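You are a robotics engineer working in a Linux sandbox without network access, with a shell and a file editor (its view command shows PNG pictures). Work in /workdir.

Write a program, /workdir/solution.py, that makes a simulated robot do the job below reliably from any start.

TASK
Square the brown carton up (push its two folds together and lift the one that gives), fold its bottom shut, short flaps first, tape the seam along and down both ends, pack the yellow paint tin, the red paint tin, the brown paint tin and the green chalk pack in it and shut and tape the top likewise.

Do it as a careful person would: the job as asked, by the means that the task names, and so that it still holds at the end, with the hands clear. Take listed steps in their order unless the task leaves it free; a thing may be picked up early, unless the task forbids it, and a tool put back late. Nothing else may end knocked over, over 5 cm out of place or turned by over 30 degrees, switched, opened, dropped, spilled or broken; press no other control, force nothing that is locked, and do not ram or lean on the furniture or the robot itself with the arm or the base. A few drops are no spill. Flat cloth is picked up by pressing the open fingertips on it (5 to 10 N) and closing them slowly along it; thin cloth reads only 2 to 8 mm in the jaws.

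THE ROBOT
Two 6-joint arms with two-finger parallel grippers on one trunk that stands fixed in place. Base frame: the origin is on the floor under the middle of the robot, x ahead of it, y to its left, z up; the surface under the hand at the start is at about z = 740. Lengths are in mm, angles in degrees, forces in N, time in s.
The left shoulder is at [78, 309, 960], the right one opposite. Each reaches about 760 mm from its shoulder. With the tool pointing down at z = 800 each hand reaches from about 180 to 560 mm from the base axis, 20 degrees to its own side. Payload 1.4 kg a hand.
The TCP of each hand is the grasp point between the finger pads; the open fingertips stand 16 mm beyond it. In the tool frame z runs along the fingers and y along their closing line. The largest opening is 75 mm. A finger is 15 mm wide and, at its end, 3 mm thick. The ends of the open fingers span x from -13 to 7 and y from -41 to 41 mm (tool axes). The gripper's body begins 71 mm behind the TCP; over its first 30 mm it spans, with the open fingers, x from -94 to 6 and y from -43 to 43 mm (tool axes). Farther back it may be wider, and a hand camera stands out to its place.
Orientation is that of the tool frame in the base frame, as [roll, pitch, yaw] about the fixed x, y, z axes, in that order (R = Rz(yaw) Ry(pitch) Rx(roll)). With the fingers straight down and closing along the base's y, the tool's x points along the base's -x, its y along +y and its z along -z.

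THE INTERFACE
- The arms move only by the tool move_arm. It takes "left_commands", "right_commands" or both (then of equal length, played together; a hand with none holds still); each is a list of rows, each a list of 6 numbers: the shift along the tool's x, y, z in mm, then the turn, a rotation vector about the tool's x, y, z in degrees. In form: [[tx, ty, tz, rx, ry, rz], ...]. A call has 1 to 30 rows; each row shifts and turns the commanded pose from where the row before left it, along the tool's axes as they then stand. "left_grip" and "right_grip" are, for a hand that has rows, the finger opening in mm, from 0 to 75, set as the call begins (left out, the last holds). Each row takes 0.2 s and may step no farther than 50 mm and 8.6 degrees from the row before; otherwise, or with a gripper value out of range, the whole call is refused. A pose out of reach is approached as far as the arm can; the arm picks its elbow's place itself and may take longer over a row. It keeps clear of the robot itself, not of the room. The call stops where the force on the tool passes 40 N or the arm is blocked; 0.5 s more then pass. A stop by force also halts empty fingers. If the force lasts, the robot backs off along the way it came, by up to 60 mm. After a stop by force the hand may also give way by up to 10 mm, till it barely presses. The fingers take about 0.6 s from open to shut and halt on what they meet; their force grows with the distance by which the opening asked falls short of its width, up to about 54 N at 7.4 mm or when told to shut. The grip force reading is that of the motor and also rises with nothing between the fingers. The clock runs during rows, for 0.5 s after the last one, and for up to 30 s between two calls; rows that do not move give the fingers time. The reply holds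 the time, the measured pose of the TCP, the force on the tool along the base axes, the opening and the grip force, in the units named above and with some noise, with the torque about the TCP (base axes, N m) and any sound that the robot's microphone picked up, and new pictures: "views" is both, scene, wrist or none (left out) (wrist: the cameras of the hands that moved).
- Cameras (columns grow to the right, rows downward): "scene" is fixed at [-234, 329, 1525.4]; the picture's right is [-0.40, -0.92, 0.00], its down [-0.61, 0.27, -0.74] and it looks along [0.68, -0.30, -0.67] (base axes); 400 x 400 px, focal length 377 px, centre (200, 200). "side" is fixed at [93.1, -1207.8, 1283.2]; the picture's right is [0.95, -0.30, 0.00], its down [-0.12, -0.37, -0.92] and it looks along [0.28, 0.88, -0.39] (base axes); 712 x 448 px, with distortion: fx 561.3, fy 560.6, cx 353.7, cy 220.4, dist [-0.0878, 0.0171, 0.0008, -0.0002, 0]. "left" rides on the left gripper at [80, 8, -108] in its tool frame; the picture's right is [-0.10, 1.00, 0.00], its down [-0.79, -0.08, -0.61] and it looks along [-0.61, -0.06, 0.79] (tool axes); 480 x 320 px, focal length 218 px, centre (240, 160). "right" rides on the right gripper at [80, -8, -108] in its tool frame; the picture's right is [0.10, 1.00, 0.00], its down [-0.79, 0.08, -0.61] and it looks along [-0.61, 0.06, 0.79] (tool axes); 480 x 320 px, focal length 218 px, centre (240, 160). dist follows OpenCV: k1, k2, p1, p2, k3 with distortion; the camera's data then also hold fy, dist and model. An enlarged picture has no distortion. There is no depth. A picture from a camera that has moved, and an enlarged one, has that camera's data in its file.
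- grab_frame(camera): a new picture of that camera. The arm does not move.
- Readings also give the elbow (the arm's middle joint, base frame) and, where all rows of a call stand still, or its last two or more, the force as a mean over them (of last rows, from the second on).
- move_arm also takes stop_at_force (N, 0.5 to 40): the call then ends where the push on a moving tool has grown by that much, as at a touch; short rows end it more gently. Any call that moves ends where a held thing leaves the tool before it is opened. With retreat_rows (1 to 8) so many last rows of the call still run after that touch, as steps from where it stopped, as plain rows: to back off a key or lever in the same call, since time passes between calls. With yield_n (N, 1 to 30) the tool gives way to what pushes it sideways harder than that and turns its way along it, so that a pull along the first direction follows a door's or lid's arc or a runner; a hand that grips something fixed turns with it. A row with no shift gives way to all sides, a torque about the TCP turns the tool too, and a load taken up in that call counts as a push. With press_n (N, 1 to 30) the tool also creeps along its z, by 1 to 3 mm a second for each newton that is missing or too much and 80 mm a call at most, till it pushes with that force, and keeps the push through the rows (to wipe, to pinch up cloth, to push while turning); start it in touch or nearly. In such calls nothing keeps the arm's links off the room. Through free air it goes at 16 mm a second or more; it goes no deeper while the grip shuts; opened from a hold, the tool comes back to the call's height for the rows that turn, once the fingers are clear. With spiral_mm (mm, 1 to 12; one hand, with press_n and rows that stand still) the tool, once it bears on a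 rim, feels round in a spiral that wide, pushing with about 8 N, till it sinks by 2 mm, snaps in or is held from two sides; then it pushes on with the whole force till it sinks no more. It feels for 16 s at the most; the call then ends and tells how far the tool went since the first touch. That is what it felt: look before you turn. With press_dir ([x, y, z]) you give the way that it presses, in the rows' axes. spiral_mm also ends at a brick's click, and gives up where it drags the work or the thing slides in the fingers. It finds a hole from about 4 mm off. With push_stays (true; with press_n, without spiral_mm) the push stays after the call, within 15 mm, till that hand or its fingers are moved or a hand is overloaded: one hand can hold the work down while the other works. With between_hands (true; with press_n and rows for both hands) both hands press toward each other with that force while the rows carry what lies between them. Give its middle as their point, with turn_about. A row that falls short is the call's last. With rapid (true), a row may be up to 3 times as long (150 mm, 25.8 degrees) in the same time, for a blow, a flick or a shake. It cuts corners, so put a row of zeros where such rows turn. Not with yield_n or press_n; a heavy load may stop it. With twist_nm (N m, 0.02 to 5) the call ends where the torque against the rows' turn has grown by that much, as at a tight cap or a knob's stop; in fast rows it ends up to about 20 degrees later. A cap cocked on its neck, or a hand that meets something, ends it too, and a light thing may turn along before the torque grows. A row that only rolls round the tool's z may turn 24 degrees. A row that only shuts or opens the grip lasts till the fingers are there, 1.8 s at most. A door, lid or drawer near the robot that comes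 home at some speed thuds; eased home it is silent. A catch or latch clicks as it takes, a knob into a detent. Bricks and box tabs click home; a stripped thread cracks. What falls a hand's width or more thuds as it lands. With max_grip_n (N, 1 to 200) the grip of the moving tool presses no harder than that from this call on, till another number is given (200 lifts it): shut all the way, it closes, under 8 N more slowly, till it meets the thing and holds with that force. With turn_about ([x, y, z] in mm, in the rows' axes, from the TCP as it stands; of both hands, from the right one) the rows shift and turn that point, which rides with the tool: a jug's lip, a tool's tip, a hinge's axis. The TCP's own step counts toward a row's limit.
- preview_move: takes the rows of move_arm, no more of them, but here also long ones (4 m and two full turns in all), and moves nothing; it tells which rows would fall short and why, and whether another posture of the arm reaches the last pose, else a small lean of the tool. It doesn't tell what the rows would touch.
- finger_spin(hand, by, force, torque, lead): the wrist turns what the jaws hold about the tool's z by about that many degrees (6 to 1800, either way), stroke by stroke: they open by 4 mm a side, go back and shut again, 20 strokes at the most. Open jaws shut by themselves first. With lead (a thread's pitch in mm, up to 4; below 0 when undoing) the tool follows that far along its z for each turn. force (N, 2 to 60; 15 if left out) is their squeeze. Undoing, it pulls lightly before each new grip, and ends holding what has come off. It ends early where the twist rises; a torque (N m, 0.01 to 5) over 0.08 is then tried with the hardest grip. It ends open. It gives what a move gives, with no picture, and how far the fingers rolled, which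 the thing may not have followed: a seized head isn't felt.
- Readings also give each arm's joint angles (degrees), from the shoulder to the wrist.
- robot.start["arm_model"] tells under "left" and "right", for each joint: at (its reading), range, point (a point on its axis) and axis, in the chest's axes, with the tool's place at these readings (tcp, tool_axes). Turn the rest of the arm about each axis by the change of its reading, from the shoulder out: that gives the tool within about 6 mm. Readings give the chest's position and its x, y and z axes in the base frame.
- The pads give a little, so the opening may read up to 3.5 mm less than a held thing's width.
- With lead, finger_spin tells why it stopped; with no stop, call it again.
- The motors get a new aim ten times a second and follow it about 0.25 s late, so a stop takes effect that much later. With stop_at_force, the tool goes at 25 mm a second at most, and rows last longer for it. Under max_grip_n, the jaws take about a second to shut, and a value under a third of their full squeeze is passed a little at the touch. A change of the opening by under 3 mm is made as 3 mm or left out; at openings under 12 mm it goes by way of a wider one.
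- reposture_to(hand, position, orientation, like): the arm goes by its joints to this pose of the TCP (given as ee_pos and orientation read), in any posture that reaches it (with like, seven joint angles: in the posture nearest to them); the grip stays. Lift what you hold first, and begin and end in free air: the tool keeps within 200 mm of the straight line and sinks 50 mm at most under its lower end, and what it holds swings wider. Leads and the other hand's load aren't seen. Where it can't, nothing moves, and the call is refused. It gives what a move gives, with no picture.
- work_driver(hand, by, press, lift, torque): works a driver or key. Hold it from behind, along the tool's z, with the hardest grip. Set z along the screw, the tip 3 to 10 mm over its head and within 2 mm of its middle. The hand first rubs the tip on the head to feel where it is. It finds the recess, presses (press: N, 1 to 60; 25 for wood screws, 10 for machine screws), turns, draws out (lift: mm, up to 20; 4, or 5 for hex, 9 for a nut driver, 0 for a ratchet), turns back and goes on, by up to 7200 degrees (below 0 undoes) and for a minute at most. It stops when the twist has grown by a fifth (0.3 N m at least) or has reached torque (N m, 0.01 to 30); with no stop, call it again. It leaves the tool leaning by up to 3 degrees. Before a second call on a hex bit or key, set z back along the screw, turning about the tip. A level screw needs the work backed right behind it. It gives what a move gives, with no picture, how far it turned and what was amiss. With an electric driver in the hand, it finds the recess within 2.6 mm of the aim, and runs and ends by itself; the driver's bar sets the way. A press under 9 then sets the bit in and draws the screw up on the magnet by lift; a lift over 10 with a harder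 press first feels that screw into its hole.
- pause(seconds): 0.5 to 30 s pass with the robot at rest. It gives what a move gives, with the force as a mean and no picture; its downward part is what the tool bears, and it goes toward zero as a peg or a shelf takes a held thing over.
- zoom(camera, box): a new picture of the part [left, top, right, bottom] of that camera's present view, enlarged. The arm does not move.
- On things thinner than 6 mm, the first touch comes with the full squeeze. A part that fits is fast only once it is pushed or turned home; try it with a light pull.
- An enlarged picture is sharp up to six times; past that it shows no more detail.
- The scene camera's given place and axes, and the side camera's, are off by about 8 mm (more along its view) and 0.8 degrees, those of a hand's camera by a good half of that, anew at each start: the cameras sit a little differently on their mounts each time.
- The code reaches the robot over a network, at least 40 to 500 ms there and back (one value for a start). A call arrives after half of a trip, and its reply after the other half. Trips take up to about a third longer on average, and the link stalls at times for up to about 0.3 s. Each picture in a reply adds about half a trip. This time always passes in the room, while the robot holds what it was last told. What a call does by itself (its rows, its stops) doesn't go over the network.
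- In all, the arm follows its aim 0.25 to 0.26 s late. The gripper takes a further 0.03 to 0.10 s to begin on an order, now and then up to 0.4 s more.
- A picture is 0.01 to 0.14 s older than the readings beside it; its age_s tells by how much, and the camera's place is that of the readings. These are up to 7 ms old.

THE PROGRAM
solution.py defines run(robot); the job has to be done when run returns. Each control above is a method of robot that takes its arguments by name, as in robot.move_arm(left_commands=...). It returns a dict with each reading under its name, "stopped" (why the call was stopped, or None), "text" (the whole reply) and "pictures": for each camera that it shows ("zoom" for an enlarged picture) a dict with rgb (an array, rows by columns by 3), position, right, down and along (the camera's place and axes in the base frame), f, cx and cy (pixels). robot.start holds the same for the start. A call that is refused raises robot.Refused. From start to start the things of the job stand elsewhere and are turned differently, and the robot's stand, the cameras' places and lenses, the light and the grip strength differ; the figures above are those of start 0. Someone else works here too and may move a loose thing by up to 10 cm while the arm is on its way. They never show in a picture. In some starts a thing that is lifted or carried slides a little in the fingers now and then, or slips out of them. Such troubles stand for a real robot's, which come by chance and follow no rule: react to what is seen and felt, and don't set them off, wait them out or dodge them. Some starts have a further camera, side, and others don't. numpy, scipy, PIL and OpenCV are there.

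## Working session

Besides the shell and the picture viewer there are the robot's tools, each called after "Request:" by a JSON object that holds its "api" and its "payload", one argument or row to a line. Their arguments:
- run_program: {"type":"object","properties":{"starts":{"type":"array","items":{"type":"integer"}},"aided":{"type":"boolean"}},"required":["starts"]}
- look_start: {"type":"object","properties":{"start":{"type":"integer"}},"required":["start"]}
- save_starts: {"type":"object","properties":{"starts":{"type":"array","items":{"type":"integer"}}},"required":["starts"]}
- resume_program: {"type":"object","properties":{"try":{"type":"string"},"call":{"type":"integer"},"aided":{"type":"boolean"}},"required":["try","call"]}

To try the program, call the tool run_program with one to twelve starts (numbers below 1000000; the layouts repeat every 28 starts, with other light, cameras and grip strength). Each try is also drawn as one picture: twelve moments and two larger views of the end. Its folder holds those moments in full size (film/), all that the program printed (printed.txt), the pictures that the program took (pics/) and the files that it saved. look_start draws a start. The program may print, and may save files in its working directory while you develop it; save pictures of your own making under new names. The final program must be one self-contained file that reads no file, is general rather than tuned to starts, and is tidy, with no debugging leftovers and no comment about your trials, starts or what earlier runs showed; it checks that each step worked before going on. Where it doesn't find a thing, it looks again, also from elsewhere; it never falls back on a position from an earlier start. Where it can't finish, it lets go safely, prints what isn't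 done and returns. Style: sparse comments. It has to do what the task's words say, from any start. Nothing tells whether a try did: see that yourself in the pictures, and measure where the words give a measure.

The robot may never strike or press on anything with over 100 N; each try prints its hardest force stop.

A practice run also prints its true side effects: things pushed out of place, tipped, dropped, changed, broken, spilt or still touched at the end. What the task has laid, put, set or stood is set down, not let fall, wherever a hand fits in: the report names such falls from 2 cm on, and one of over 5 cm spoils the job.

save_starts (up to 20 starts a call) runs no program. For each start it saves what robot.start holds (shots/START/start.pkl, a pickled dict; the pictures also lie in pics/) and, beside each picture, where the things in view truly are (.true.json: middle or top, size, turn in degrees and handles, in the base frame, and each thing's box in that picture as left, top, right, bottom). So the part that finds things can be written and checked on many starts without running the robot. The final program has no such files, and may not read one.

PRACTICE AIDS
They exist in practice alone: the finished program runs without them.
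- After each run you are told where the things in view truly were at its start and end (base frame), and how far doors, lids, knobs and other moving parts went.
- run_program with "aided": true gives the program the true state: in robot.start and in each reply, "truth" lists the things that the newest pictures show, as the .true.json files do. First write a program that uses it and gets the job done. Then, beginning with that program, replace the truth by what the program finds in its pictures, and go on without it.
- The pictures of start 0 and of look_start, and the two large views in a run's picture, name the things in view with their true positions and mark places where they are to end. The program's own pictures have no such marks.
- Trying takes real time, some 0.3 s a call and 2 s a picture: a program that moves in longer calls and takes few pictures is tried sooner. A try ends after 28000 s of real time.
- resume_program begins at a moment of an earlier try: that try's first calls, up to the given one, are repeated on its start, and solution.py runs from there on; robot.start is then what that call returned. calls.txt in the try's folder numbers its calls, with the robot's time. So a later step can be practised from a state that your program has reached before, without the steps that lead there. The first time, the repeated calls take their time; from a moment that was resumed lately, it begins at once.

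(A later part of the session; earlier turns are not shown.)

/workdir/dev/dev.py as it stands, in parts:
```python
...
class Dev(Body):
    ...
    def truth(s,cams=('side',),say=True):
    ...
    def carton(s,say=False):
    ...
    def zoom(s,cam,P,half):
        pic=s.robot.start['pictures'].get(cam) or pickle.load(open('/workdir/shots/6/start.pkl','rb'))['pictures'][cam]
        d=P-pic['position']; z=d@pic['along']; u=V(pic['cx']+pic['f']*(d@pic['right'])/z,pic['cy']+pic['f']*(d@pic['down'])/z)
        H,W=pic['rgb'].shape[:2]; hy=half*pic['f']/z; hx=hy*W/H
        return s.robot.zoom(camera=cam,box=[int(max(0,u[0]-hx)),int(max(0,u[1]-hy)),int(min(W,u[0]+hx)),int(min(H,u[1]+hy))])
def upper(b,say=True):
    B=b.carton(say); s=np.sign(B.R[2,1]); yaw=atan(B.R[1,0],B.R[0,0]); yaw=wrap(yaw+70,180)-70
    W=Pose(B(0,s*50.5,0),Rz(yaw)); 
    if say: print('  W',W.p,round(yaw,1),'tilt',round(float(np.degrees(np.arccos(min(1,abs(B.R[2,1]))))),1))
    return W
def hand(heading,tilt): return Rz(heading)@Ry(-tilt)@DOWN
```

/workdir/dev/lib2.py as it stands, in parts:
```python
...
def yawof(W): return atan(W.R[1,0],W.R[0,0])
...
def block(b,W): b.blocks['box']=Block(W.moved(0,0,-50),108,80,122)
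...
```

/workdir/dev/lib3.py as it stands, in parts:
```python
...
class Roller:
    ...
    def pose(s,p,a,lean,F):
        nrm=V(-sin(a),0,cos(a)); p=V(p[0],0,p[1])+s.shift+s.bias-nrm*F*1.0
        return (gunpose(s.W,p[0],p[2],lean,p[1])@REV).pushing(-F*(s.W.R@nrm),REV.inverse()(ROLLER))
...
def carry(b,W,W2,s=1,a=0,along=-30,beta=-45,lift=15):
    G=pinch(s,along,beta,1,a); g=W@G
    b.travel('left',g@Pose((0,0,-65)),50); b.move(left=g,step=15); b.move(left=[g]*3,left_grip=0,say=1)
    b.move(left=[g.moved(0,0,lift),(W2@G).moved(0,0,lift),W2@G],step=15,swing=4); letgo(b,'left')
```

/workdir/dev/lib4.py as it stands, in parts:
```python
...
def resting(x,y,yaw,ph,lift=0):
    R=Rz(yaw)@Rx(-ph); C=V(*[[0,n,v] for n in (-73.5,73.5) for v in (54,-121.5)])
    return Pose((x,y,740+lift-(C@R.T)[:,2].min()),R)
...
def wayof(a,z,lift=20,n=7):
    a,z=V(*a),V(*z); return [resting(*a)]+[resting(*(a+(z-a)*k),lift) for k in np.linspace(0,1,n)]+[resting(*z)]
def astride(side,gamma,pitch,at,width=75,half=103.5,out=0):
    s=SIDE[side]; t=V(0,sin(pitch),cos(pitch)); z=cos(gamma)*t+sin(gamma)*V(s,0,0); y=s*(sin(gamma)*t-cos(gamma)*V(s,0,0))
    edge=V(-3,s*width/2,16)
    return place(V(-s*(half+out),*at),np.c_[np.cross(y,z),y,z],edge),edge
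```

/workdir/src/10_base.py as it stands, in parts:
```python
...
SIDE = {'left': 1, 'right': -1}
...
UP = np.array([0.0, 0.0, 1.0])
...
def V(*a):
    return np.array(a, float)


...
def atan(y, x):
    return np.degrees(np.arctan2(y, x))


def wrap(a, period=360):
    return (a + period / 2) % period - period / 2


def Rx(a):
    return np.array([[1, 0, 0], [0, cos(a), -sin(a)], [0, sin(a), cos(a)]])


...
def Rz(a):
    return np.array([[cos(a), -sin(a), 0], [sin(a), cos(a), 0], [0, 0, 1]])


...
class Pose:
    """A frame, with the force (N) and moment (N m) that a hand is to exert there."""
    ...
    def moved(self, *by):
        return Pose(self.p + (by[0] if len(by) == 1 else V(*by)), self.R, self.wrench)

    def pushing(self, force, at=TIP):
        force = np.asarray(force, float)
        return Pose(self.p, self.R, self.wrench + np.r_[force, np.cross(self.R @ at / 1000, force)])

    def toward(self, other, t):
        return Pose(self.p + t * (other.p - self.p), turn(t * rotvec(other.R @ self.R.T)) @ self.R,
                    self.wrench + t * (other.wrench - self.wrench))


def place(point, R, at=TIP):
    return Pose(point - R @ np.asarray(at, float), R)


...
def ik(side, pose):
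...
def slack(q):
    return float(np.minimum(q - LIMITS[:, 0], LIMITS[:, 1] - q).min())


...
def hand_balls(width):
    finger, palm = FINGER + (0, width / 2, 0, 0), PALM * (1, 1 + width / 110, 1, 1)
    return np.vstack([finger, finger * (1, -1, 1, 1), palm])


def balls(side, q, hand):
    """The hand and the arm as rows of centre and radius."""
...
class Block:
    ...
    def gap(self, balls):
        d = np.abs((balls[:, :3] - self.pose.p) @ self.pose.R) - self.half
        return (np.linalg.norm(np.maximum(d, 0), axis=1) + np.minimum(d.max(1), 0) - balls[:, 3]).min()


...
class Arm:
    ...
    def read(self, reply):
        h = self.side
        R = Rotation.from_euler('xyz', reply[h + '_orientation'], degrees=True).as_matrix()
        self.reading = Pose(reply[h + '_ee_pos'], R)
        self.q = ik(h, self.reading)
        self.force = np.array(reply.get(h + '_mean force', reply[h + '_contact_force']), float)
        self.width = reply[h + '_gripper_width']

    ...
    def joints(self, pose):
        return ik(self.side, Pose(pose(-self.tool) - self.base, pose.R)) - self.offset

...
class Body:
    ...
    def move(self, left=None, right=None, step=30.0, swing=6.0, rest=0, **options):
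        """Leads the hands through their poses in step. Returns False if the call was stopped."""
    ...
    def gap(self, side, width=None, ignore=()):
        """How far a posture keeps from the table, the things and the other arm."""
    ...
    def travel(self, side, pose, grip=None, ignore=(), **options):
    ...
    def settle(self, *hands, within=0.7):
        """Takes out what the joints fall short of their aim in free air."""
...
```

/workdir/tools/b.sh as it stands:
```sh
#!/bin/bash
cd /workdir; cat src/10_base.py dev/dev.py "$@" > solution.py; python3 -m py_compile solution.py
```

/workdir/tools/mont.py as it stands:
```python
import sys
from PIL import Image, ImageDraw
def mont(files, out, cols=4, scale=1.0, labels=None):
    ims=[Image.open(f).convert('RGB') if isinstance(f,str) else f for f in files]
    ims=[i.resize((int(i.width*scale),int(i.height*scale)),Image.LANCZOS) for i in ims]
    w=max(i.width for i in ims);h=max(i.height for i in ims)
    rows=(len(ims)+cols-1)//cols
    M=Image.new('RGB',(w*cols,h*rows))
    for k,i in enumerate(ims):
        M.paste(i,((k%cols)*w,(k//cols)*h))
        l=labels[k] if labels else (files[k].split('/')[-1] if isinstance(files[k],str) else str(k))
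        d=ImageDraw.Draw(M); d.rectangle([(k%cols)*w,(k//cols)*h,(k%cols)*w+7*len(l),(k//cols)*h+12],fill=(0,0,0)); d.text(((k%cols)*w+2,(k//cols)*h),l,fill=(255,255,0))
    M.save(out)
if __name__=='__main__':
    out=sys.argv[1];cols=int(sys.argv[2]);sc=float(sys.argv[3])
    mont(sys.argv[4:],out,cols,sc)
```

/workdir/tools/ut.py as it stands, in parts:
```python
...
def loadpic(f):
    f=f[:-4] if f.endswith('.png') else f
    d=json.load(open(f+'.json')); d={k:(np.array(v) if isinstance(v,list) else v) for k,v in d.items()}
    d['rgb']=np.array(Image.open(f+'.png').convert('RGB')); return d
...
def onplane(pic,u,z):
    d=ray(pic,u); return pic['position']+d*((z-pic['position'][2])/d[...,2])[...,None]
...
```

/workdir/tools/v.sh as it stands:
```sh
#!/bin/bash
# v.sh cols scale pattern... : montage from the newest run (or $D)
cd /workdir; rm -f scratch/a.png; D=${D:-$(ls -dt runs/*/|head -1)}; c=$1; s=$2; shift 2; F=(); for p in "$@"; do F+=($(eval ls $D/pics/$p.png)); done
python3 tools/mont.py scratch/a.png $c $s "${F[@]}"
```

View /workdir/scratch/a.png

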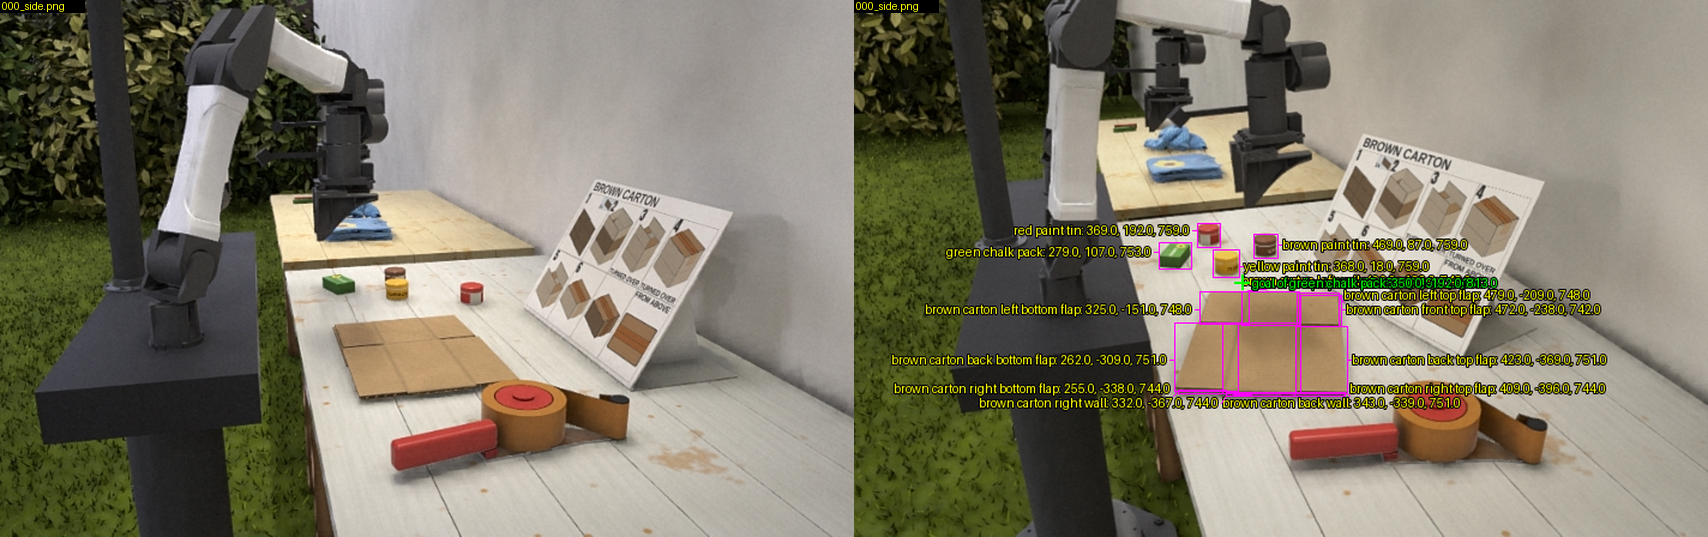

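```bash
cd /workdir; python3 - <<'E'
import sys; sys.path.insert(0,'tools')
from ut import *
p=loadpic(glob.glob('shots/6/pics/*side.png')[0])
for z in (880,890,900): print(z,[onplane(p,np.array(u)/1.2,z).round() for u in ((258,372),(35,392),(252,233))])
p=loadpic('start0/pics/000_side.png')
for z in (880,890,900): print(z,[onplane(p,np.array(u)/1.2,z).round() for u in ((1141-854,362),(925-854,395),(1108-854,183))])
E
cat > scratch/k7.py <<'E'
exec(open('/workdir/src/10_base.py').read()); exec(open('/workdir/dev/lib4.py').read())
PLAT=Block(Pose((20,0,860)),150,400,35)
def test(gamma,p0,at,ph0,x0,x1,y=0,yaw=-90,yaw0=None,sense=1,lift=15):
    sl=[];cl=[];bl=[];pl=[]
    for k,lf,out in ((0,0,0),(0,0,25),(.33,lift,0),(.66,lift,0),(1,lift,0),(1,0,25)):
        B=resting(x0+(x1-x0)*k,y,yaw if yaw0 is None else yaw0+(yaw-yaw0)*k,ph0+90*k*sense,lf)
        box=Block(B@Pose((0,0,-34)),103.5,73.5,88)
        for h in SIDE:
            G=B@astride(h,gamma,p0-ph0,at,0,out=out+2)[0]; q=ik(h,G); sl.append(slack(q))
            if sl[-1]<0: return (sl[-1],)
            S=balls(h,q,hand_balls(0)); cl.append((S[:,2]-S[:,3]).min()-740); bl.append(box.gap(S[np.r_[3:7,10:len(S)]])); pl.append(PLAT.gap(S))
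    return min(min(sl),min(cl)/1.5,min(bl)*2,min(pl)),min(sl),min(cl),min(bl),min(pl)
if __name__=='__main__':
  for ph0,ats in ((0,[(-30,-12),(-45,-12)]),(90,[(-25,-20),(-40,-20),(0,-35)])):
    R=[]
    for gamma,p0,at,x0,x1 in itertools.product((35,45,55),(105,120,135),ats,(420,460,500),(380,420,460)):
        r=test(gamma,p0,at,ph0,x0,x1)
        if len(r)>1: R.append((*np.round(r).astype(int).tolist(),gamma,p0,at,x0,x1))
    R.sort(reverse=True); print(ph0,len(R)); [print('  ',r) for r in R[:14]]
E
python3 scratch/k7.py
```

```text
880 [array([ 162., -491.,  880.]), array([ -58., -494.,  880.]), array([152., 265., 880.])]
890 [array([ 163., -515.,  890.]), array([ -50., -518.,  890.]), array([153., 214., 890.])]
900 [array([ 163., -539.,  900.]), array([ -41., -542.,  900.]), array([154., 164., 900.])]
880 [array([ 143., -519.,  880.]), array([ -91., -521.,  880.]), array([165., 273., 880.])]
890 [array([ 142., -536.,  890.]), array([ -86., -538.,  890.]), array([163., 236., 890.])]
900 [array([ 141., -553.,  900.]), array([ -82., -555.,  900.]), array([161., 200., 900.])]
0 78
   (21, 21, 41, 24, 117, 55, 120, (-30, -12), 500, 380)
   (21, 21, 41, 24, 91, 55, 120, (-30, -12), 460, 380)
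   (21, 21, 41, 24, 65, 55, 120, (-30, -12), 420, 380)
   (19, 19, 41, 24, 106, 55, 120, (-45, -12), 500, 380)
   (19, 19, 41, 24, 80, 55, 120, (-45, -12), 460, 380)
   (17, 17, 50, 17, 112, 45, 120, (-30, -12), 500, 380)
   (17, 17, 50, 17, 87, 45, 120, (-30, -12), 460, 380)
   (17, 17, 50, 17, 61, 45, 120, (-30, -12), 420, 380)
   (17, 17, 41, 24, 55, 55, 120, (-45, -12), 420, 380)
   (15, 15, 50, 17, 102, 45, 120, (-45, -12), 500, 380)
   (15, 15, 50, 17, 78, 45, 120, (-45, -12), 460, 380)
   (13, 13, 50, 17, 52, 45, 120, (-45, -12), 420, 380)
   (13, 13, 41, 24, 130, 55, 120, (-30, -12), 500, 420)
   (13, 13, 41, 24, 99, 55, 120, (-30, -12), 460, 420)
90 91
   (17, 17, 30, 24, 140, 55, 120, (-25, -20), 500, 380)
   (17, 17, 30, 24, 103, 55, 120, (-25, -20), 460, 380)
   (17, 17, 30, 24, 67, 55, 120, (-25, -20), 420, 380)
   (15, 15, 23, 17, 89, 45, 105, (-40, -20), 500, 420)
   (15, 15, 23, 17, 89, 45, 105, (-40, -20), 500, 380)
   (14, 14, 45, 24, 146, 55, 120, (-40, -20), 500, 380)
   (14, 14, 45, 24, 110, 55, 120, (-40, -20), 460, 380)
   (14, 14, 45, 24, 76, 55, 120, (-40, -20), 420, 380)
   (14, 14, 26, 8, 74, 35, 105, (-40, -20), 500, 420)
   (14, 14, 26, 8, 74, 35, 105, (-40, -20), 500, 380)
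   (13, 13, 39, 17, 126, 45, 120, (-25, -20), 500, 380)
   (13, 13, 39, 17, 91, 45, 120, (-25, -20), 460, 380)
   (13, 13, 39, 17, 60, 45, 120, (-25, -20), 420, 380)
   (12, 17, 18, 24, 109, 55, 105, (-40, -20), 500, 420)
```

```bash
cd /workdir; cat > dev/h3.py <<'E'
def run(robot):
    b=Dev(robot,('066_start6',586)); F=10
    for ph0,pitch,at,x1 in ((0,118,(-28,-12),410),(90,30,(-22,-28),400)):
      def P(h,B,out=0,F=0):
        g,e=astride(h,54,pitch,at,0,out=out+2)
        return (B@g).pushing(B.R[:,0]*SIDE[h]*F,e)
      c=b.carton(True); yaw=wrap(yawof(c)+90,180)-90; B0=resting(*c.p[:2],yaw,ph0); b.blocks['box']=Block(B0@Pose((0,0,-34)),103.5,73.5,88)
      for h in SIDE: b.travel(h,P(h,B0,25),0)
      b.settle(*SIDE)
      b.move(**{h:[P(h,B0,4),P(h,B0,0,F)] for h in SIDE},step=8); z0=[a.pose.p[2] for a in b.arms.values()]
      for B in wayof((*c.p[:2],yaw,ph0),(x1,0,-90,ph0+90),15,7)[1:]:
        b.move(**{h:P(h,B,0,F) for h in SIDE},step=10,swing=4); c=b.carton(); c=c@Pose((0,0,0),Rx(90)) ; print('  ',c.p-B.p,round(atan(c.R[0,2],c.R[2,2])),round(atan(B.R[0,2],B.R[2,2])),b.left.pose.p-b.left.aim.p,b.right.pose.p-b.right.aim.p)
      b.move(**{h:[P(h,B,3),P(h,B,25)] for h in SIDE},step=8); b.zoom('scene',B0.p,200)
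    b.travel('left',Pose((350,380,1000),hand(0,20)),0); b.travel('right',Pose((350,-380,1000),hand(0,20)),0); upper(b)
E
tools/b.sh dev/lib2.py dev/lib3.py dev/lib4.py dev/h3.py
```

```text
(no output)
```

Request:
{"api": "resume_program", "payload": {
  "try": "066_start6",
  "call": 586,
  "aided": true
}}

```text
start 6: the program ran to its end; ended at 610 s after 76 calls; force stops 0; side effects: none; picture: runs/073_start6/film.png
truly, at the start (base frame, mm): brown carton middle [420.0, -60.0, 742.0], turned -90.0 degrees; yellow paint tin middle [457.0, 199.0, 759.0], turned 2.0 degrees; brown carton inside top [375.0, -60.0, 813.0], turned -90.0 degrees; red paint tin middle [604.0, 130.0, 759.0], turned -175.0 degrees; brown paint tin middle [474.0, 302.0, 759.0], turned -159.0 degrees; green chalk pack middle [342.0, 296.0, 753.0], turned -70.0 degrees; brown carton left bottom flap middle [338.0, -30.0, 748.0], turned to 0.0 degrees (shut 90.0, open 0.0); brown carton front bottom flap middle [334.0, -60.0, 742.0], turned to 0.0 degrees (shut 90.0, open 0.0); brown carton left wall middle [420.0, -30.0, 748.0], turned to 2.0 degrees (shut 90.0, open 0.0); brown carton back bottom flap middle [334.0, -200.0, 751.0], turned to 0.0 degrees (shut 90.0, open 0.0); brown carton right bottom flap middle [338.0, -230.0, 744.0], turned to -0.0 degrees (shut 90.0, open 0.0); brown carton back wall middle [420.0, -200.0, 751.0], turned to 178.0 degrees (shut 90.0, open 0.0); brown carton left top flap middle [502.0, -30.0, 748.0], turned to 0.0 degrees (shut 90.0, open 0.0); brown carton front top flap middle [506.0, -60.0, 742.0], turned to 0.0 degrees (shut 90.0, open 0.0); brown carton right wall middle [420.0, -230.0, 744.0], turned to 2.0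 degrees (shut 90.0, open 0.0); brown carton back top flap middle [506.0, -200.0, 751.0], turned to 0.0 degrees (shut 90.0, open 0.0)
truly, at the end (base frame, mm): brown carton middle [468.0, -2.0, 792.0], turned -92.0 degrees; yellow paint tin middle [457.0, 199.0, 759.0], turned 2.0 degrees; red paint tin middle [604.0, 130.0, 759.0], turned -175.0 degrees; brown paint tin middle [474.0, 302.0, 759.0], turned -159.0 degrees; green chalk pack middle [342.0, 296.0, 753.0], turned -70.0 degrees; red tape gun middle [406.0, -410.0, 769.0], turned 64.0 degrees; brown carton right top flap middle [393.0, -103.0, 875.0], turned to -0.0 degrees (shut 90.0, open 0.0); brown carton left top flap middle [400.0, 100.0, 875.0], turned to -0.0 degrees (shut 90.0, open 0.0); brown carton right wall middle [392.0, -103.0, 792.0], turned to 88.1 degrees (shut 90.0, open 0.0); brown carton left wall middle [400.0, 100.0, 792.0], turned to 88.1 degrees (shut 90.0, open 0.0); brown carton back top flap middle [325.0, -1.0, 879.0], turned to 1.0 degrees (shut 90.0, open 0.0); brown carton left bottom flap middle [400.0, 64.0, 746.0], turned to 89.8 degrees (shut 90.0, open 0.0); brown carton front top flap middle [468.0, -2.0, 879.0], turned to 0.0 degrees (shut 90.0, open 0.0); brown carton back wall middle [324.0, -1.0, 793.0], turned to 91.9 degrees (shut 90.0, open 0.0)
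truly, parts that move: brown carton left bottom flap turns from 90 (shut) to 0 (open) degrees: 0 at the start, 0 to 89.9 on the way, 89.8 at the end; brown carton front bottom flap turns from 90 (shut) to 0 (open) degrees: 0 at the start, 0 to 90.2 on the way, 90.1 at the end; brown carton left wall turns from 90 (shut) to 0 (open) degrees: 2 at the start, 2 to 88.1 on the way, 88.1 at the end; brown carton back bottom flap turns from 90 (shut) to 0 (open) degrees: 0 at the start, 0 to 90.2 on the way, 89.9 at the end; brown carton right bottom flap turns from 90 (shut) to 0 (open) degrees: -0 at the start, -0 to 97.5 on the way, 95.3 at the end; brown carton back wall turns from 90 (shut) to 0 (open) degrees: 178 at the start, 91.9 to 178 on the way, 91.9 at the end; brown carton left top flap turns from 90 (shut) to 0 (open) degrees: 0 at the start, 0 to 0 on the way, -0 at the end; brown carton front top flap turns from 90 (shut) to 0 (open) degrees: 0 at the start, 0 to 1.1 on the way, 0 at the end
  T 588 brown[363, -10, 861]y-83t90 fb=90 kb=90 lb=90 rb=98 th=88
   [-1.  -3.5 -5. ] 1 0 [-2.2  0.1 -2.5] [-5.7  0.5 -1. ]
   [-0.3  1.  -9.9] 25 15 [-0.   4.7 -3.6] [-6.6  4.8  1.9]
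   [-24.2  -1.  -36.5] 98 30 [-0.1  4.2 -3.6] [-5.2  4.3  2.7]
   [-27.5  -1.  -30.4] 105 45 [-2.3  4.1 -3.8] [-4.8  4.3  3.5]
   [-21.8   0.  -25.9] 104 60 [-1.   3.9 -3.9] [-3.3  4.1  1.6]
   [-21.7  -1.  -20.9] 112 75 [-3.2  1.8 -1.7] [-1.3  1.8  0.9]
   [-16.5  -2.5  -2.5] 108 90 [-5.8  1.1  5.2] [-0.2  0.9  3.6]
   [-7. -2.  0.] 90 90 [-5.6  1.3  1.7] [1.1 1.3 3.3]
  T 624 brown[403, 0, 885]y-90t180 fb=90 kb=90 lb=90 rb=96 th=88
   [-1.  -3.5 -5.5] 93 90 [ 2.1 -0.2 -0.2] [-3.7  0.9 -1.2]
   [ -5.9  -2.3 -12.5] 109 105 [-2.1  1.2 -2.6] [-1.7  1.3 -0.5]
   [-9.8 -2.7 -9.2] 124 120 [-3.5  1.  -2.1] [-1.4  1.2  0.9]
   [-6.2 -2.  -7.2] 131 135 [-3.9  1.5 -0.3] [-1.8  1.2  1.6]
   [ 0.3 -1.8 -8.5] 136 150 [-4.4  1.4 -0.5] [-0.8  1.8  0.6]
   [ 9.9 -2.2 -1.2] 142 165 [-1.1  1.2  5.5] [0.6 1.4 3.5]
   [ 2.5 -2.  -2. ] 167 180 [-2.9  0.7  3.3] [-0.1  1.1  0.9]
   [-1. -2.  3.] 177 180 [-0.6  0.5  5. ] [-0.   0.8  1.8]
  T 662 brown[468, -2, 792]y-92t90 lb=90 rb=95 th=88
  W [396.   -1.5 842.5] -92.3 tilt 0.0
```

```bash
cd /workdir; cat > scratch/k8.py <<'E'
exec(open('/workdir/src/10_base.py').read()); exec(open('/workdir/dev/dev.py').read()); exec(open('/workdir/dev/lib2.py').read())
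import itertools
def inbox(W,u,n,z,tau=15,lam=6):
    s=np.sign(u); return place(W(u,n,0)*V(1,1,0)+z*UP,Rz(yawof(W))@Rx(lam*np.sign(n))@hand(90+90*s,-tau),V(-3,0,8))
for x,y in itertools.product((360,400,440),(0,60,120,180)):
    print(x,y,[ (yaw,round(min(slack(ik('left',inbox(Pose((x,y,844),Rz(yaw)),u,n,z))) for u in (-27,27) for n in (-26,26) for z in (785,965)))) for yaw in (-90,-105,-120,-135)])
E
python3 scratch/k8.py
cat > dev/h4.py <<'E'
def inbox(W,u,n,z,tau=15,lam=6):
    s=np.sign(u); return place(W(u,n,0)*V(1,1,0)+z*UP,Rz(yawof(W))@Rx(lam*np.sign(n))@hand(90+90*s,-tau),V(-3,0,8))
def run(robot):
    b=Dev(robot,('073_start6',662)); b.top=844.5
    W=upper(b); W=Pose((*W.p[:2],844.5),W.R); block(b,W)
    carry(b,W,Pose((380,70,844.5),Rz(-118)),1,0,-30,-45,15)
    for name,u,n in (('green chalk pack',-42,-26),('yellow paint tin',-27,26),('brown paint tin',27,26)):
        b.travel('left',Pose((380,330,980),hand(0,10)),70)
        W=upper(b); W=Pose((*W.p[:2],844.5),W.R); block(b,W); t=b.th[name]; top=t['centre'][2]+t['size'][2]/2
        hd=wrap(t['yaw']+90,180)-90 if 'chalk' in name else 70
        g=place(V(*t['centre'][:2],top-2),hand(hd,-15),V(-3,0,8))
        b.travel('left',g.moved(0,0,60),70,ignore=(name,)); b.move(left=g.moved(0,0,15)); b.settle('left'); b.move(left=g,step=8); b.move(left=[g]*4,left_grip=0,say=1)
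        b.move(left=g.moved(0,0,60),step=20,say=1,rest=3); b.left.held=np.array([[-3,0,25,30.]]); del b.blocks[name]
        z=top-2+7
        b.travel('left',inbox(W,u,0,z+185)); b.move(left=[inbox(W,u,0,z+110),inbox(W,u,n,z+50)],step=15); b.settle('left')
        for dz in (30,20,12,6,0):
            b.move(left=inbox(W,u,n,z+dz),step=5); print(dz,b.left.pose.p-b.left.aim.p,b.left.force,end=''); b.truth()
        b.zoom('side',W.p,200); b.zoom('scene',W.p,200)
        b.move(left=[b.left.aim]*2,left_grip=b.left.width+10,views='wrist'); b.left.held=np.zeros((0,4))
        b.move(left=[inbox(W,u,n,z+25),inbox(W,u,0,z+80),inbox(W,u,0,z+165)],step=20)
    b.travel('left',Pose((380,330,980),hand(0,10)),70); upper(b); b.zoom('scene',W.p,200)
E
tools/b.sh dev/lib2.py dev/lib3.py dev/lib4.py dev/h4.py
```

```text
360 0 [(-90, -29), (-105, -17), (-120, -9), (-135, -2)]
360 60 [(-90, -9), (-105, -5), (-120, 1), (-135, 1)]
360 120 [(-90, -2), (-105, 2), (-120, 6), (-135, 2)]
360 180 [(-90, 2), (-105, 6), (-120, 6), (-135, 2)]
400 0 [(-90, -66), (-105, -44), (-120, -17), (-135, -11)]
400 60 [(-90, -16), (-105, -9), (-120, -3), (-135, -5)]
400 120 [(-90, -6), (-105, -1), (-120, 3), (-135, -3)]
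400 180 [(-90, 0), (-105, 4), (-120, 2), (-135, -2)]
440 0 [(-90, -107), (-105, -83), (-120, -56), (-135, -53)]
440 60 [(-90, -47), (-105, -23), (-120, -9), (-135, -16)]
440 120 [(-90, -13), (-105, -6), (-120, -3), (-135, -10)]
440 180 [(-90, -5), (-105, 1), (-120, -3), (-135, -9)]
```

```bash
cd /workdir; cat > scratch/k8.py <<'E'
exec(open('/workdir/src/10_base.py').read()); exec(open('/workdir/dev/dev.py').read()); exec(open('/workdir/dev/lib2.py').read())
import itertools
def inbox(W,u,n,z,tau=15,lam=0):
    s=np.sign(u); return place(W(u,n,0)*V(1,1,0)+z*UP,Rz(yawof(W))@Rx(lam)@hand(90+90*s,-tau),V(-3,0,8))
for x,y in itertools.product((340,380,420),(0,60,120,180)):
    print(x,y,[ (yaw,[round(min(slack(ik('left',inbox(Pose((x,y,844),Rz(yaw)),u,k*n,z,15,l+k*lam))) for u in (-27,27) for k in (-1,1))) for n,z,l,lam in ((26,785,0,6),(0,880,5,0),(0,965,18,0))]) for yaw in (-90,-105,-120,-135)])
E
python3 scratch/k8.py
```

```text
340 0 [(-90, [-15, -15, -16]), (-105, [2, 2, 1]), (-120, [18, 18, 18]), (-135, [34, 31, 32])]
340 60 [(-90, [-7, -7, -8]), (-105, [10, 10, 9]), (-120, [26, 26, 26]), (-135, [33, 33, 33])]
340 120 [(-90, [3, 3, 1]), (-105, [20, 20, 19]), (-120, [35, 36, 34]), (-135, [26, 26, 25])]
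340 180 [(-90, [15, 15, 13]), (-105, [31, 31, 31]), (-120, [32, 32, 32]), (-135, [16, 16, 15])]
380 0 [(-90, [-11, -11, -11]), (-105, [6, 6, 5]), (-120, [22, 21, 22]), (-135, [31, 27, 30])]
380 60 [(-90, [-4, -3, -4]), (-105, [13, 13, 13]), (-120, [29, 30, 30]), (-135, [28, 28, 28])]
380 120 [(-90, [6, 6, 5]), (-105, [22, 22, 22]), (-120, [36, 36, 35]), (-135, [21, 21, 20])]
380 180 [(-90, [16, 16, 15]), (-105, [32, 32, 33]), (-120, [28, 28, 28]), (-135, [12, 12, 11])]
420 0 [(-90, [-8, -7, -8]), (-105, [9, 8, 9]), (-120, [20, 18, 22]), (-135, [23, 20, 25])]
420 60 [(-90, [-1, 0, -1]), (-105, [16, 16, 16]), (-120, [31, 27, 30]), (-135, [24, 23, 24])]
420 120 [(-90, [8, 8, 7]), (-105, [24, 24, 24]), (-120, [33, 31, 32]), (-135, [17, 17, 17])]
420 180 [(-90, [18, 18, 17]), (-105, [33, 33, 33]), (-120, [25, 25, 25]), (-135, [9, 9, 8])]
```

```bash
cd /workdir; python3 - <<'E'
s=open('/workdir/dev/h4.py').read()
s=s.replace("Rx(lam*np.sign(n))","Rx(lam*np.sign(n)+np.interp(z,[880,965],[0,18]))").replace("(380,70,844.5),Rz(-118)","(400,50,844.5),Rz(-118)")
open('/workdir/dev/h4.py','w').write(s)
E
tools/b.sh dev/lib2.py dev/lib3.py dev/lib4.py dev/h4.py
```

```text
(no output)
```

Request:
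{"api": "resume_program", "payload": {
  "try": "073_start6",
  "call": 662,
  "aided": true
}}

```text
start 6: the program crashed; ended at 617 s after 5 calls; force stops 0; side effects: carton front top is still touched; picture: runs/074_start6/film.png
truly, at the start (base frame, mm): brown carton middle [420.0, -60.0, 742.0], turned -90.0 degrees; yellow paint tin middle [457.0, 199.0, 759.0], turned 2.0 degrees; brown carton inside top [375.0, -60.0, 813.0], turned -90.0 degrees; red paint tin middle [604.0, 130.0, 759.0], turned -175.0 degrees; brown paint tin middle [474.0, 302.0, 759.0], turned -159.0 degrees; green chalk pack middle [342.0, 296.0, 753.0], turned -70.0 degrees; brown carton left bottom flap middle [338.0, -30.0, 748.0], turned to 0.0 degrees (shut 90.0, open 0.0); brown carton front bottom flap middle [334.0, -60.0, 742.0], turned to 0.0 degrees (shut 90.0, open 0.0); brown carton left wall middle [420.0, -30.0, 748.0], turned to 2.0 degrees (shut 90.0, open 0.0); brown carton back bottom flap middle [334.0, -200.0, 751.0], turned to 0.0 degrees (shut 90.0, open 0.0); brown carton right bottom flap middle [338.0, -230.0, 744.0], turned to -0.0 degrees (shut 90.0, open 0.0); brown carton back wall middle [420.0, -200.0, 751.0], turned to 178.0 degrees (shut 90.0, open 0.0); brown carton left top flap middle [502.0, -30.0, 748.0], turned to 0.0 degrees (shut 90.0, open 0.0); brown carton front top flap middle [506.0, -60.0, 742.0], turned to 0.0 degrees (shut 90.0, open 0.0); brown carton right wall middle [420.0, -230.0, 744.0], turned to 2.0 degrees (shut 90.0, open 0.0); brown carton back top flap middle [506.0, -200.0, 751.0], turned to 0.0 degrees (shut 90.0, open 0.0)
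truly, at the end (base frame, mm): brown carton middle [463.0, -2.0, 792.0], turned -92.0 degrees; yellow paint tin middle [457.0, 199.0, 759.0], turned 2.0 degrees; red paint tin middle [604.0, 130.0, 759.0], turned -175.0 degrees; brown paint tin middle [474.0, 302.0, 759.0], turned -159.0 degrees; green chalk pack middle [342.0, 296.0, 753.0], turned -70.0 degrees; brown carton front top flap middle [463.0, -2.0, 879.0], turned to 0.1 degrees (shut 90.0, open 0.0); brown carton left top flap middle [395.0, 101.0, 875.0], turned to -0.0 degrees (shut 90.0, open 0.0); brown carton right top flap middle [387.0, -103.0, 875.0], turned to -0.0 degrees (shut 90.0, open 0.0); brown carton back top flap middle [320.0, 0.0, 879.0], turned to 1.0 degrees (shut 90.0, open 0.0); brown carton left wall middle [395.0, 101.0, 792.0], turned to 88.1 degrees (shut 90.0, open 0.0); brown carton front bottom flap middle [427.0, 0.0, 742.0], turned to 90.1 degrees (shut 90.0, open 0.0); brown carton left bottom flap middle [395.0, 65.0, 746.0], turned to 89.8 degrees (shut 90.0, open 0.0); brown carton right wall middle [387.0, -103.0, 792.0], turned to 88.1 degrees (shut 90.0, open 0.0); brown carton back wall middle [319.0, 0.0, 792.0], turned to 91.9 degrees (shut 90.0, open 0.0); brown carton back bottom flap middle [355.0, -2.0, 742.0], turned to 89.9 degrees (shut 90.0, open 0.0); red tape gun middle [406.0, -410.0, 769.0], turned 64.0 degrees
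truly, parts that move: brown carton left bottom flap turns from 90 (shut) to 0 (open) degrees: 0 at the start, 0 to 89.9 on the way, 89.8 at the end; brown carton front bottom flap turns from 90 (shut) to 0 (open) degrees: 0 at the start, 0 to 90.2 on the way, 90.1 at the end; brown carton left wall turns from 90 (shut) to 0 (open) degrees: 2 at the start, 2 to 88.1 on the way, 88.1 at the end; brown carton back bottom flap turns from 90 (shut) to 0 (open) degrees: 0 at the start, 0 to 90.2 on the way, 89.9 at the end; brown carton right bottom flap turns from 90 (shut) to 0 (open) degrees: -0 at the start, -0 to 97.5 on the way, 95.4 at the end; brown carton back wall turns from 90 (shut) to 0 (open) degrees: 178 at the start, 91.9 to 178 on the way, 91.9 at the end; brown carton left top flap turns from 90 (shut) to 0 (open) degrees: 0 at the start, 0 to 0 on the way, -0 at the end; brown carton front top flap turns from 90 (shut) to 0 (open) degrees: 0 at the start, 0 to 1.1 on the way, 0.1 at the end
  T 664 brown[466, -2, 792]y-92t90 lb=90 rb=95 th=88
  W [393.5  -1.  842.5] -92.5 tilt 0.0
  667 l p [463.9  25.9 900. ] err [-2.5  0.1  1.5] rot [ 0.2  0.3 -0. ] F [-1.6  1.1  1. ] w 2.5
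Traceback (most recent call last):
  File "solution.py", line 629, in run
    carry(b,W,Pose((400,50,844.5),Rz(-118)),1,0,-30,-45,15)
    ~~~~~^^^^^^^^^^^^^^^^^^^^^^^^^^^^^^^^^^^^^^^^^^^^^^^^^^
  File "solution.py", line 585, in carry
    b.move(left=[g.moved(0,0,lift),(W2@G).moved(0,0,lift),W2@G],step=15,swing=4); letgo(b,'left')
    ~~~~~~^^^^^^^^^^^^^^^^^^^^^^^^^^^^^^^^^^^^^^^^^^^^^^^^^^^^^^^^^^^^^^^^^^^^^^
  File "solution.py", line 296, in move
    commands[h] += [self.arms[h].steer(a.toward(b, k / n)) for k in range(1, n + 1)]
                    ~~~~~~~~~~~~~~~~~~^^^^^^^^^^^^^^^^^^^^
  File "solution.py", line 250, in steer
    raise Trouble('out of reach')
<run_path>.Trouble: out of reach
```

```bash
cd /workdir; head -25 runs/074_start6/printed.txt; tools/v.sh 4 0.9 '*zoom' '*left'
```

```text
  T 664 brown[466, -2, 792]y-92t90 lb=90 rb=95 th=88
  W [393.5  -1.  842.5] -92.5 tilt 0.0
  667 l p [463.9  25.9 900. ] err [-2.5  0.1  1.5] rot [ 0.2  0.3 -0. ] F [-1.6  1.1  1. ] w 2.5
Traceback (most recent call last):
  File "solution.py", line 629, in run
    carry(b,W,Pose((400,50,844.5),Rz(-118)),1,0,-30,-45,15)
    ~~~~~^^^^^^^^^^^^^^^^^^^^^^^^^^^^^^^^^^^^^^^^^^^^^^^^^^
  File "solution.py", line 585, in carry
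    b.move(left=[g.moved(0,0,lift),(W2@G).moved(0,0,lift),W2@G],step=15,swing=4); letgo(b,'left')
    ~~~~~~^^^^^^^^^^^^^^^^^^^^^^^^^^^^^^^^^^^^^^^^^^^^^^^^^^^^^^^^^^^^^^^^^^^^^^
  File "solution.py", line 296, in move
    commands[h] += [self.arms[h].steer(a.toward(b, k / n)) for k in range(1, n + 1)]
                    ~~~~~~~~~~~~~~~~~~^^^^^^^^^^^^^^^^^^^^
  File "solution.py", line 250, in steer
    raise Trouble('out of reach')
<run_path>.Trouble: out of reachls: cannot access 'runs/074_start6//pics/*zoom.png': No such file or directory
ls: cannot access 'runs/074_start6//pics/*left.png': No such file or directory
Traceback (most recent call last):
  File "/workdir/tools/mont.py", line 16, in <module>
    mont(sys.argv[4:],out,cols,sc)
    ~~~~^^^^^^^^^^^^^^^^^^^^^^^^^^
  File "/workdir/tools/mont.py", line 6, in mont
    w=max(i.width for i in ims);h=max(i.height for i in ims)
ValueError: max() iterable argument is empty
```

View /workdir/scratch/a.png

```text
The path /workdir/scratch/a.png does not exist. Please provide a valid path.
```

```bash
cd /workdir; cat >> dev/lib4.py <<'E'
PLAT=Block(Pose((20,0,860)),150,420,35)
def drag(b,W,W2,z=-25,F=8,flaps=True):
    way=[W.toward(W2,k) for k in np.linspace(0,1,5)]; G={}
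    box=lambda W: Block(W.moved(0,0,(740+W.p[2]+71*flaps)/2-W.p[2]),103.5,73.5,(W.p[2]+71*flaps-740)/2)
    def P(h,o,B,out=0,F=0):
        g,e=astride(h,*o,(0,z),0,out=out+2); return (B@g).pushing(B.R[:,0]*SIDE[h]*F,e)
    for h in SIDE:
        best=(-999,)
        for o in itertools.product((35,45,55,65),range(110,221,15)):
            sc=99
            for B,out in [(B,0) for B in way]+[(way[0],25),(way[-1],25)]:
                q=b.arms[h].joints(P(h,o,B,out)); sc=min(sc,slack(q))
                if sc<best[0]: break
                S=balls(h,q,hand_balls(0))
                sc=min(sc,((S[:,2]-S[:,3]).min()-740)/1.5,1.5*box(B).gap(S[np.r_[3:7,10:len(S)]]),PLAT.gap(S))
            best=max(best,(sc,o))
        print(h,best); G[h]=best[1]
    b.blocks['box']=box(W); b.blocks['platform']=PLAT
    for h in SIDE: b.travel(h,P(h,G[h],W,25),0)
    b.settle(*SIDE)
    b.move(**{h:[P(h,G[h],W,4),P(h,G[h],W,0,F)] for h in SIDE},step=8)
    b.move(**{h:[P(h,G[h],B,0,F) for B in way] for h in SIDE},step=15,swing=4,say=1)
    b.move(**{h:[P(h,G[h],W2,3),P(h,G[h],W2,25)] for h in SIDE},step=8); b.blocks['box']=box(W2)
def home(b,*hands):
    for h in hands or SIDE: b.travel(h,Pose((380,340*SIDE[h],980),hand(0,10)))
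E
sed -i 's/    carry(b,W,Pose((400,50,844.5),Rz(-118)),1,0,-30,-45,15)/    drag(b,W,Pose((400,30,844.5),Rz(-118))); home(b)/' dev/h4.py
tools/b.sh dev/lib2.py dev/lib3.py dev/lib4.py dev/h4.py
```

```text
(no output)
```

Request:
{"api": "resume_program", "payload": {
  "try": "073_start6",
  "call": 662,
  "aided": true
}}

```text
start 6: the program ran to its end; ended at 755 s after 118 calls; force stops 0; side effects: none; picture: runs/075_start6/film.png
truly, at the start (base frame, mm): brown carton middle [420.0, -60.0, 742.0], turned -90.0 degrees; yellow paint tin middle [457.0, 199.0, 759.0], turned 2.0 degrees; brown carton inside top [375.0, -60.0, 813.0], turned -90.0 degrees; red paint tin middle [604.0, 130.0, 759.0], turned -175.0 degrees; brown paint tin middle [474.0, 302.0, 759.0], turned -159.0 degrees; green chalk pack middle [342.0, 296.0, 753.0], turned -70.0 degrees; brown carton left bottom flap middle [338.0, -30.0, 748.0], turned to 0.0 degrees (shut 90.0, open 0.0); brown carton front bottom flap middle [334.0, -60.0, 742.0], turned to 0.0 degrees (shut 90.0, open 0.0); brown carton left wall middle [420.0, -30.0, 748.0], turned to 2.0 degrees (shut 90.0, open 0.0); brown carton back bottom flap middle [334.0, -200.0, 751.0], turned to 0.0 degrees (shut 90.0, open 0.0); brown carton right bottom flap middle [338.0, -230.0, 744.0], turned to -0.0 degrees (shut 90.0, open 0.0); brown carton back wall middle [420.0, -200.0, 751.0], turned to 178.0 degrees (shut 90.0, open 0.0); brown carton left top flap middle [502.0, -30.0, 748.0], turned to 0.0 degrees (shut 90.0, open 0.0); brown carton front top flap middle [506.0, -60.0, 742.0], turned to 0.0 degrees (shut 90.0, open 0.0); brown carton right wall middle [420.0, -230.0, 744.0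], turned to 2.0 degrees (shut 90.0, open 0.0); brown carton back top flap middle [506.0, -200.0, 751.0], turned to 0.0 degrees (shut 90.0, open 0.0)
truly, at the end (base frame, mm): brown carton middle [473.0, -12.0, 792.0], turned -118.0 degrees; yellow paint tin middle [426.0, 24.0, 790.0], turned 177.0 degrees; brown carton inside top [410.0, 22.0, 748.0], turned -118.0 degrees; red paint tin middle [604.0, 130.0, 759.0], turned -175.0 degrees; brown paint tin middle [500.0, 364.0, 759.0], turned -159.0 degrees; green chalk pack middle [430.0, 52.0, 761.0], turned -117.0 degrees; red tape gun middle [406.0, -410.0, 769.0], turned 64.0 degrees; brown carton left top flap middle [457.0, 110.0, 875.0], turned to -0.0 degrees (shut 90.0, open 0.0); brown carton right top flap middle [361.0, -71.0, 875.0], turned to -1.5 degrees (shut 90.0, open 0.0); brown carton back top flap middle [345.0, 52.0, 879.0], turned to 0.9 degrees (shut 90.0, open 0.0); brown carton left wall middle [457.0, 110.0, 793.0], turned to 88.0 degrees (shut 90.0, open 0.0); brown carton right wall middle [361.0, -70.0, 793.0], turned to 88.0 degrees (shut 90.0, open 0.0); brown carton back wall middle [345.0, 52.0, 793.0], turned to 92.0 degrees (shut 90.0, open 0.0); brown carton left bottom flap middle [441.0, 78.0, 746.0], turned to 89.7 degrees (shut 90.0, open 0.0); brown carton front top flap middle [474.0, -12.0, 879.0], turned to -1.0 degrees (shut 90.0, open 0.0); brown carton back bottom flap middle [376.0, 35.0, 742.0], turned to 89.9 degrees (shut 90.0, open 0.0)
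truly, parts that move: brown carton left bottom flap turns from 90 (shut) to 0 (open) degrees: 0 at the start, 0 to 89.8 on the way, 89.7 at the end; brown carton front bottom flap turns from 90 (shut) to 0 (open) degrees: 0 at the start, 0 to 90.1 on the way, 90 at the end; brown carton left wall turns from 90 (shut) to 0 (open) degrees: 2 at the start, 2 to 88.1 on the way, 88 at the end; brown carton back bottom flap turns from 90 (shut) to 0 (open) degrees: 0 at the start, 0 to 89.9 on the way, 89.9 at the end; brown carton right bottom flap turns from 90 (shut) to 0 (open) degrees: -0 at the start, -0 to 95.3 on the way, 95.2 at the end; brown carton back wall turns from 90 (shut) to 0 (open) degrees: 178 at the start, 91.9 to 178 on the way, 92 at the end; brown carton left top flap turns from 90 (shut) to 0 (open) degrees: 0 at the start, 0 to 0 on the way, -0 at the end; brown carton front top flap turns from 90 (shut) to 0 (open) degrees: 0 at the start, -1.3 to 0 on the way, -1 at the end
  673 r p [346.  -74.1 829.7] err [1.4 0.8 0.6] rot [ 0.5 -0.4  0.5] F [ 3.6 -6.8 -5.7] w 0.0
  T 679 brown[465, -7, 792]y-120t90 fb=90 lb=90 th=88
  W [401.   27.  842.5] -120.1 tilt 0.0
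  688 l p [338.4 296.9 771.3] err [-3.3  0.1 -1.2] rot [ 0.1  0.5 -0.5] F [0.2 0.2 1.3] w 44.3
  689 l p [341.4 295.8 833. ] err [-0.3 -1.   0.5] rot [ 0.1  0.2 -0.5] F [-0.1  0.4 -3.3] w 44.3
30 [ 2.1 -1.2  2.9] [ 2.  -2.3  1.4]  T 698 brown[465, -7, 792]y-120t90 th=88
20 [ 6.4 -4.5  9.1] [-0.5 -0.4  3.3]  T 700 brown[465, -7, 792]y-120t89 kb=90 th=88
12 [11.7 -9.2 12.9] [ 0.1 -0.7  4.1]  T 702 brown[466, -8, 792]y-120t88 kb=90 th=88
6 [ 15.8 -12.6  15.6] [-2.3  2.9  5.3]  T 704 brown[467, -8, 792]y-120t87 kb=90 th=88
0 [ 19.  -15.6  19.3] [0.1 0.6 4.5]  T 706 brown[468, -9, 792]y-120t86 kb=90 th=88
  T 713 brown[465, -7, 792]y-120t90 kb=90 lb=90 rb=95 th=88
  W [402.1  26.7 843.5] -119.8 tilt 0.8
  719 l p [456.8 197.2 786.2] err [ 0.  -1.   1.6] rot [-0.3 -0.  -0. ] F [-0.1  0.5  2.2] w 48.8
  720 l p [455.5 197.7 842.7] err [-1.2 -0.5 -1.8] rot [-0.2  0.3 -0.2] F [-0.5  0.  -2.8] w 48.8
30 [-1.2 -1.   1.9] [ 1.3 -2.5  0.1]  T 730 brown[467, -7, 792]y-119t90 fb=90 kb=90 lb=90 rb=95 th=88
20 [-0.1 -0.8 10.4] [0.3 0.  5.4]  T 732 brown[467, -7, 792]y-119t90 fb=90 kb=90 lb=90 rb=95 th=88
12 [ 0.2 -1.1 18. ] [ 1.4 -0.8  5.9]  T 734 brown[467, -7, 792]y-119t90 fb=90 kb=90 lb=90 rb=95 th=88
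6 [ 0.8 -0.7 23.7] [ 0.  -0.7  7.5]  T 736 brown[467, -7, 792]y-119t90 fb=90 kb=90 lb=90 rb=95 th=88
0 [ 1.5 -0.7 29. ] [-0.4 -2.2 10.2]  T 738 brown[467, -7, 792]y-119t90 fb=90 kb=90 lb=90 rb=95 rt=-4 th=88
  T 745 brown[471, -10, 792]y-117t90 kb=90 lb=90 rb=95 th=88
  W [406.1  19.7 843.5] -116.6 tilt 0.8
  754 l p [472.6 302.  786.8] err [-1.1  0.7  2.3] rot [ 0.  -0.1  0.1] F [-1.  -0.6  0.9] w 0.0
  755 l p [472.9 302.4 845.1] err [-0.8  1.1  0.6] rot [-0.  -0.2  0. ] F [ 1.9 -0.1 -1.7] w 0.0
30 [1.  1.3 3.4] [ 0.7 -0.5  2.7]  T 764 brown[471, -10, 792]y-117t90 fb=90 kb=90 lb=90 rb=95 th=88
20 [ 3.  -0.1  6.8] [ 0.4 -1.6  2.3]  T 766 brown[471, -10, 792]y-117t90 fb=90 kb=90 lb=90 rb=95 th=88
12 [ 4.6 -1.6 14.2] [-5.6  2.5  5. ]  T 768 brown[471, -10, 792]y-117t90 fb=90 kb=90 lb=90 rb=95 th=88
6 [ 6.  -3.4 19.4] [-1.   0.   6.3]  T 770 brown[472, -11, 792]y-117t90 fb=90 kb=90 lb=90 rb=95 th=88
0 [ 8.3 -6.8 24.5] [0.2 0.1 7.4]  T 772 brown[473, -12, 792]y-118t90 fb=90 kb=90 lb=90 rb=95 th=88
  T 779 brown[473, -12, 792]y-118t90 kb=90 lb=90 th=88
  W [409.6  19.7 843.5] -118.1 tilt 0.8
```

```bash
cd /workdir; head -25 runs/075_start6/printed.txt; tools/v.sh 4 0.9 '*zoom' '*left'
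```

```text
  T 664 brown[466, -2, 792]y-92t90 lb=90 th=88
  W [393.5  -1.  842.5] -92.5 tilt 0.0
left (23.989108288592547, (55, 140))
right (29.107764397590273, (55, 200))
  673 l p [443.4 139.9 826. ] err [-5.1  1.4  1.4] rot [0.7 0.8 0.3] F [-7.   2.7  2. ] w 0.0
  673 r p [346.  -74.1 829.7] err [1.4 0.8 0.6] rot [ 0.5 -0.4  0.5] F [ 3.6 -6.8 -5.7] w 0.0
  T 679 brown[465, -7, 792]y-120t90 fb=90 lb=90 th=88
  W [401.   27.  842.5] -120.1 tilt 0.0
  688 l p [338.4 296.9 771.3] err [-3.3  0.1 -1.2] rot [ 0.1  0.5 -0.5] F [0.2 0.2 1.3] w 44.3
  689 l p [341.4 295.8 833. ] err [-0.3 -1.   0.5] rot [ 0.1  0.2 -0.5] F [-0.1  0.4 -3.3] w 44.3
30 [ 2.1 -1.2  2.9] [ 2.  -2.3  1.4]  T 698 brown[465, -7, 792]y-120t90 th=88
20 [ 6.4 -4.5  9.1] [-0.5 -0.4  3.3]  T 700 brown[465, -7, 792]y-120t89 kb=90 th=88
12 [11.7 -9.2 12.9] [ 0.1 -0.7  4.1]  T 702 brown[466, -8, 792]y-120t88 kb=90 th=88
6 [ 15.8 -12.6  15.6] [-2.3  2.9  5.3]  T 704 brown[467, -8, 792]y-120t87 kb=90 th=88
0 [ 19.  -15.6  19.3] [0.1 0.6 4.5]  T 706 brown[468, -9, 792]y-120t86 kb=90 th=88
  T 713 brown[465, -7, 792]y-120t90 kb=90 lb=90 rb=95 th=88
  W [402.1  26.7 843.5] -119.8 tilt 0.8
  719 l p [456.8 197.2 786.2] err [ 0.  -1.   1.6] rot [-0.3 -0.  -0. ] F [-0.1  0.5  2.2] w 48.8
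  720 l p [455.5 197.7 842.7] err [-1.2 -0.5 -1.8] rot [-0.2  0.3 -0.2] F [-0.5  0.  -2.8] w 48.8
30 [-1.2 -1.   1.9] [ 1.3 -2.5  0.1]  T 730 brown[467, -7, 792]y-119t90 fb=90 kb=90 lb=90 rb=95 th=88
20 [-0.1 -0.8 10.4] [0.3 0.  5.4]  T 732 brown[467, -7, 792]y-119t90 fb=90 kb=90 lb=90 rb=95 th=88
12 [ 0.2 -1.1 18. ] [ 1.4 -0.8  5.9]  T 734 brown[467, -7, 792]y-119t90 fb=90 kb=90 lb=90 rb=95 th=88
6 [ 0.8 -0.7 23.7] [ 0.  -0.7  7.5]  T 736 brown[467, -7, 792]y-119t90 fb=90 kb=90 lb=90 rb=95 th=88
0 [ 1.5 -0.7 29. ] [-0.4 -2.2 10.2]  T 738 brown[467, -7, 792]y-119t90 fb=90 kb=90 lb=90 rb=95 rt=-4 th=88
  T 745 brown[471, -10, 792]y-117t90 kb=90 lb=90 rb=95 th=88
```

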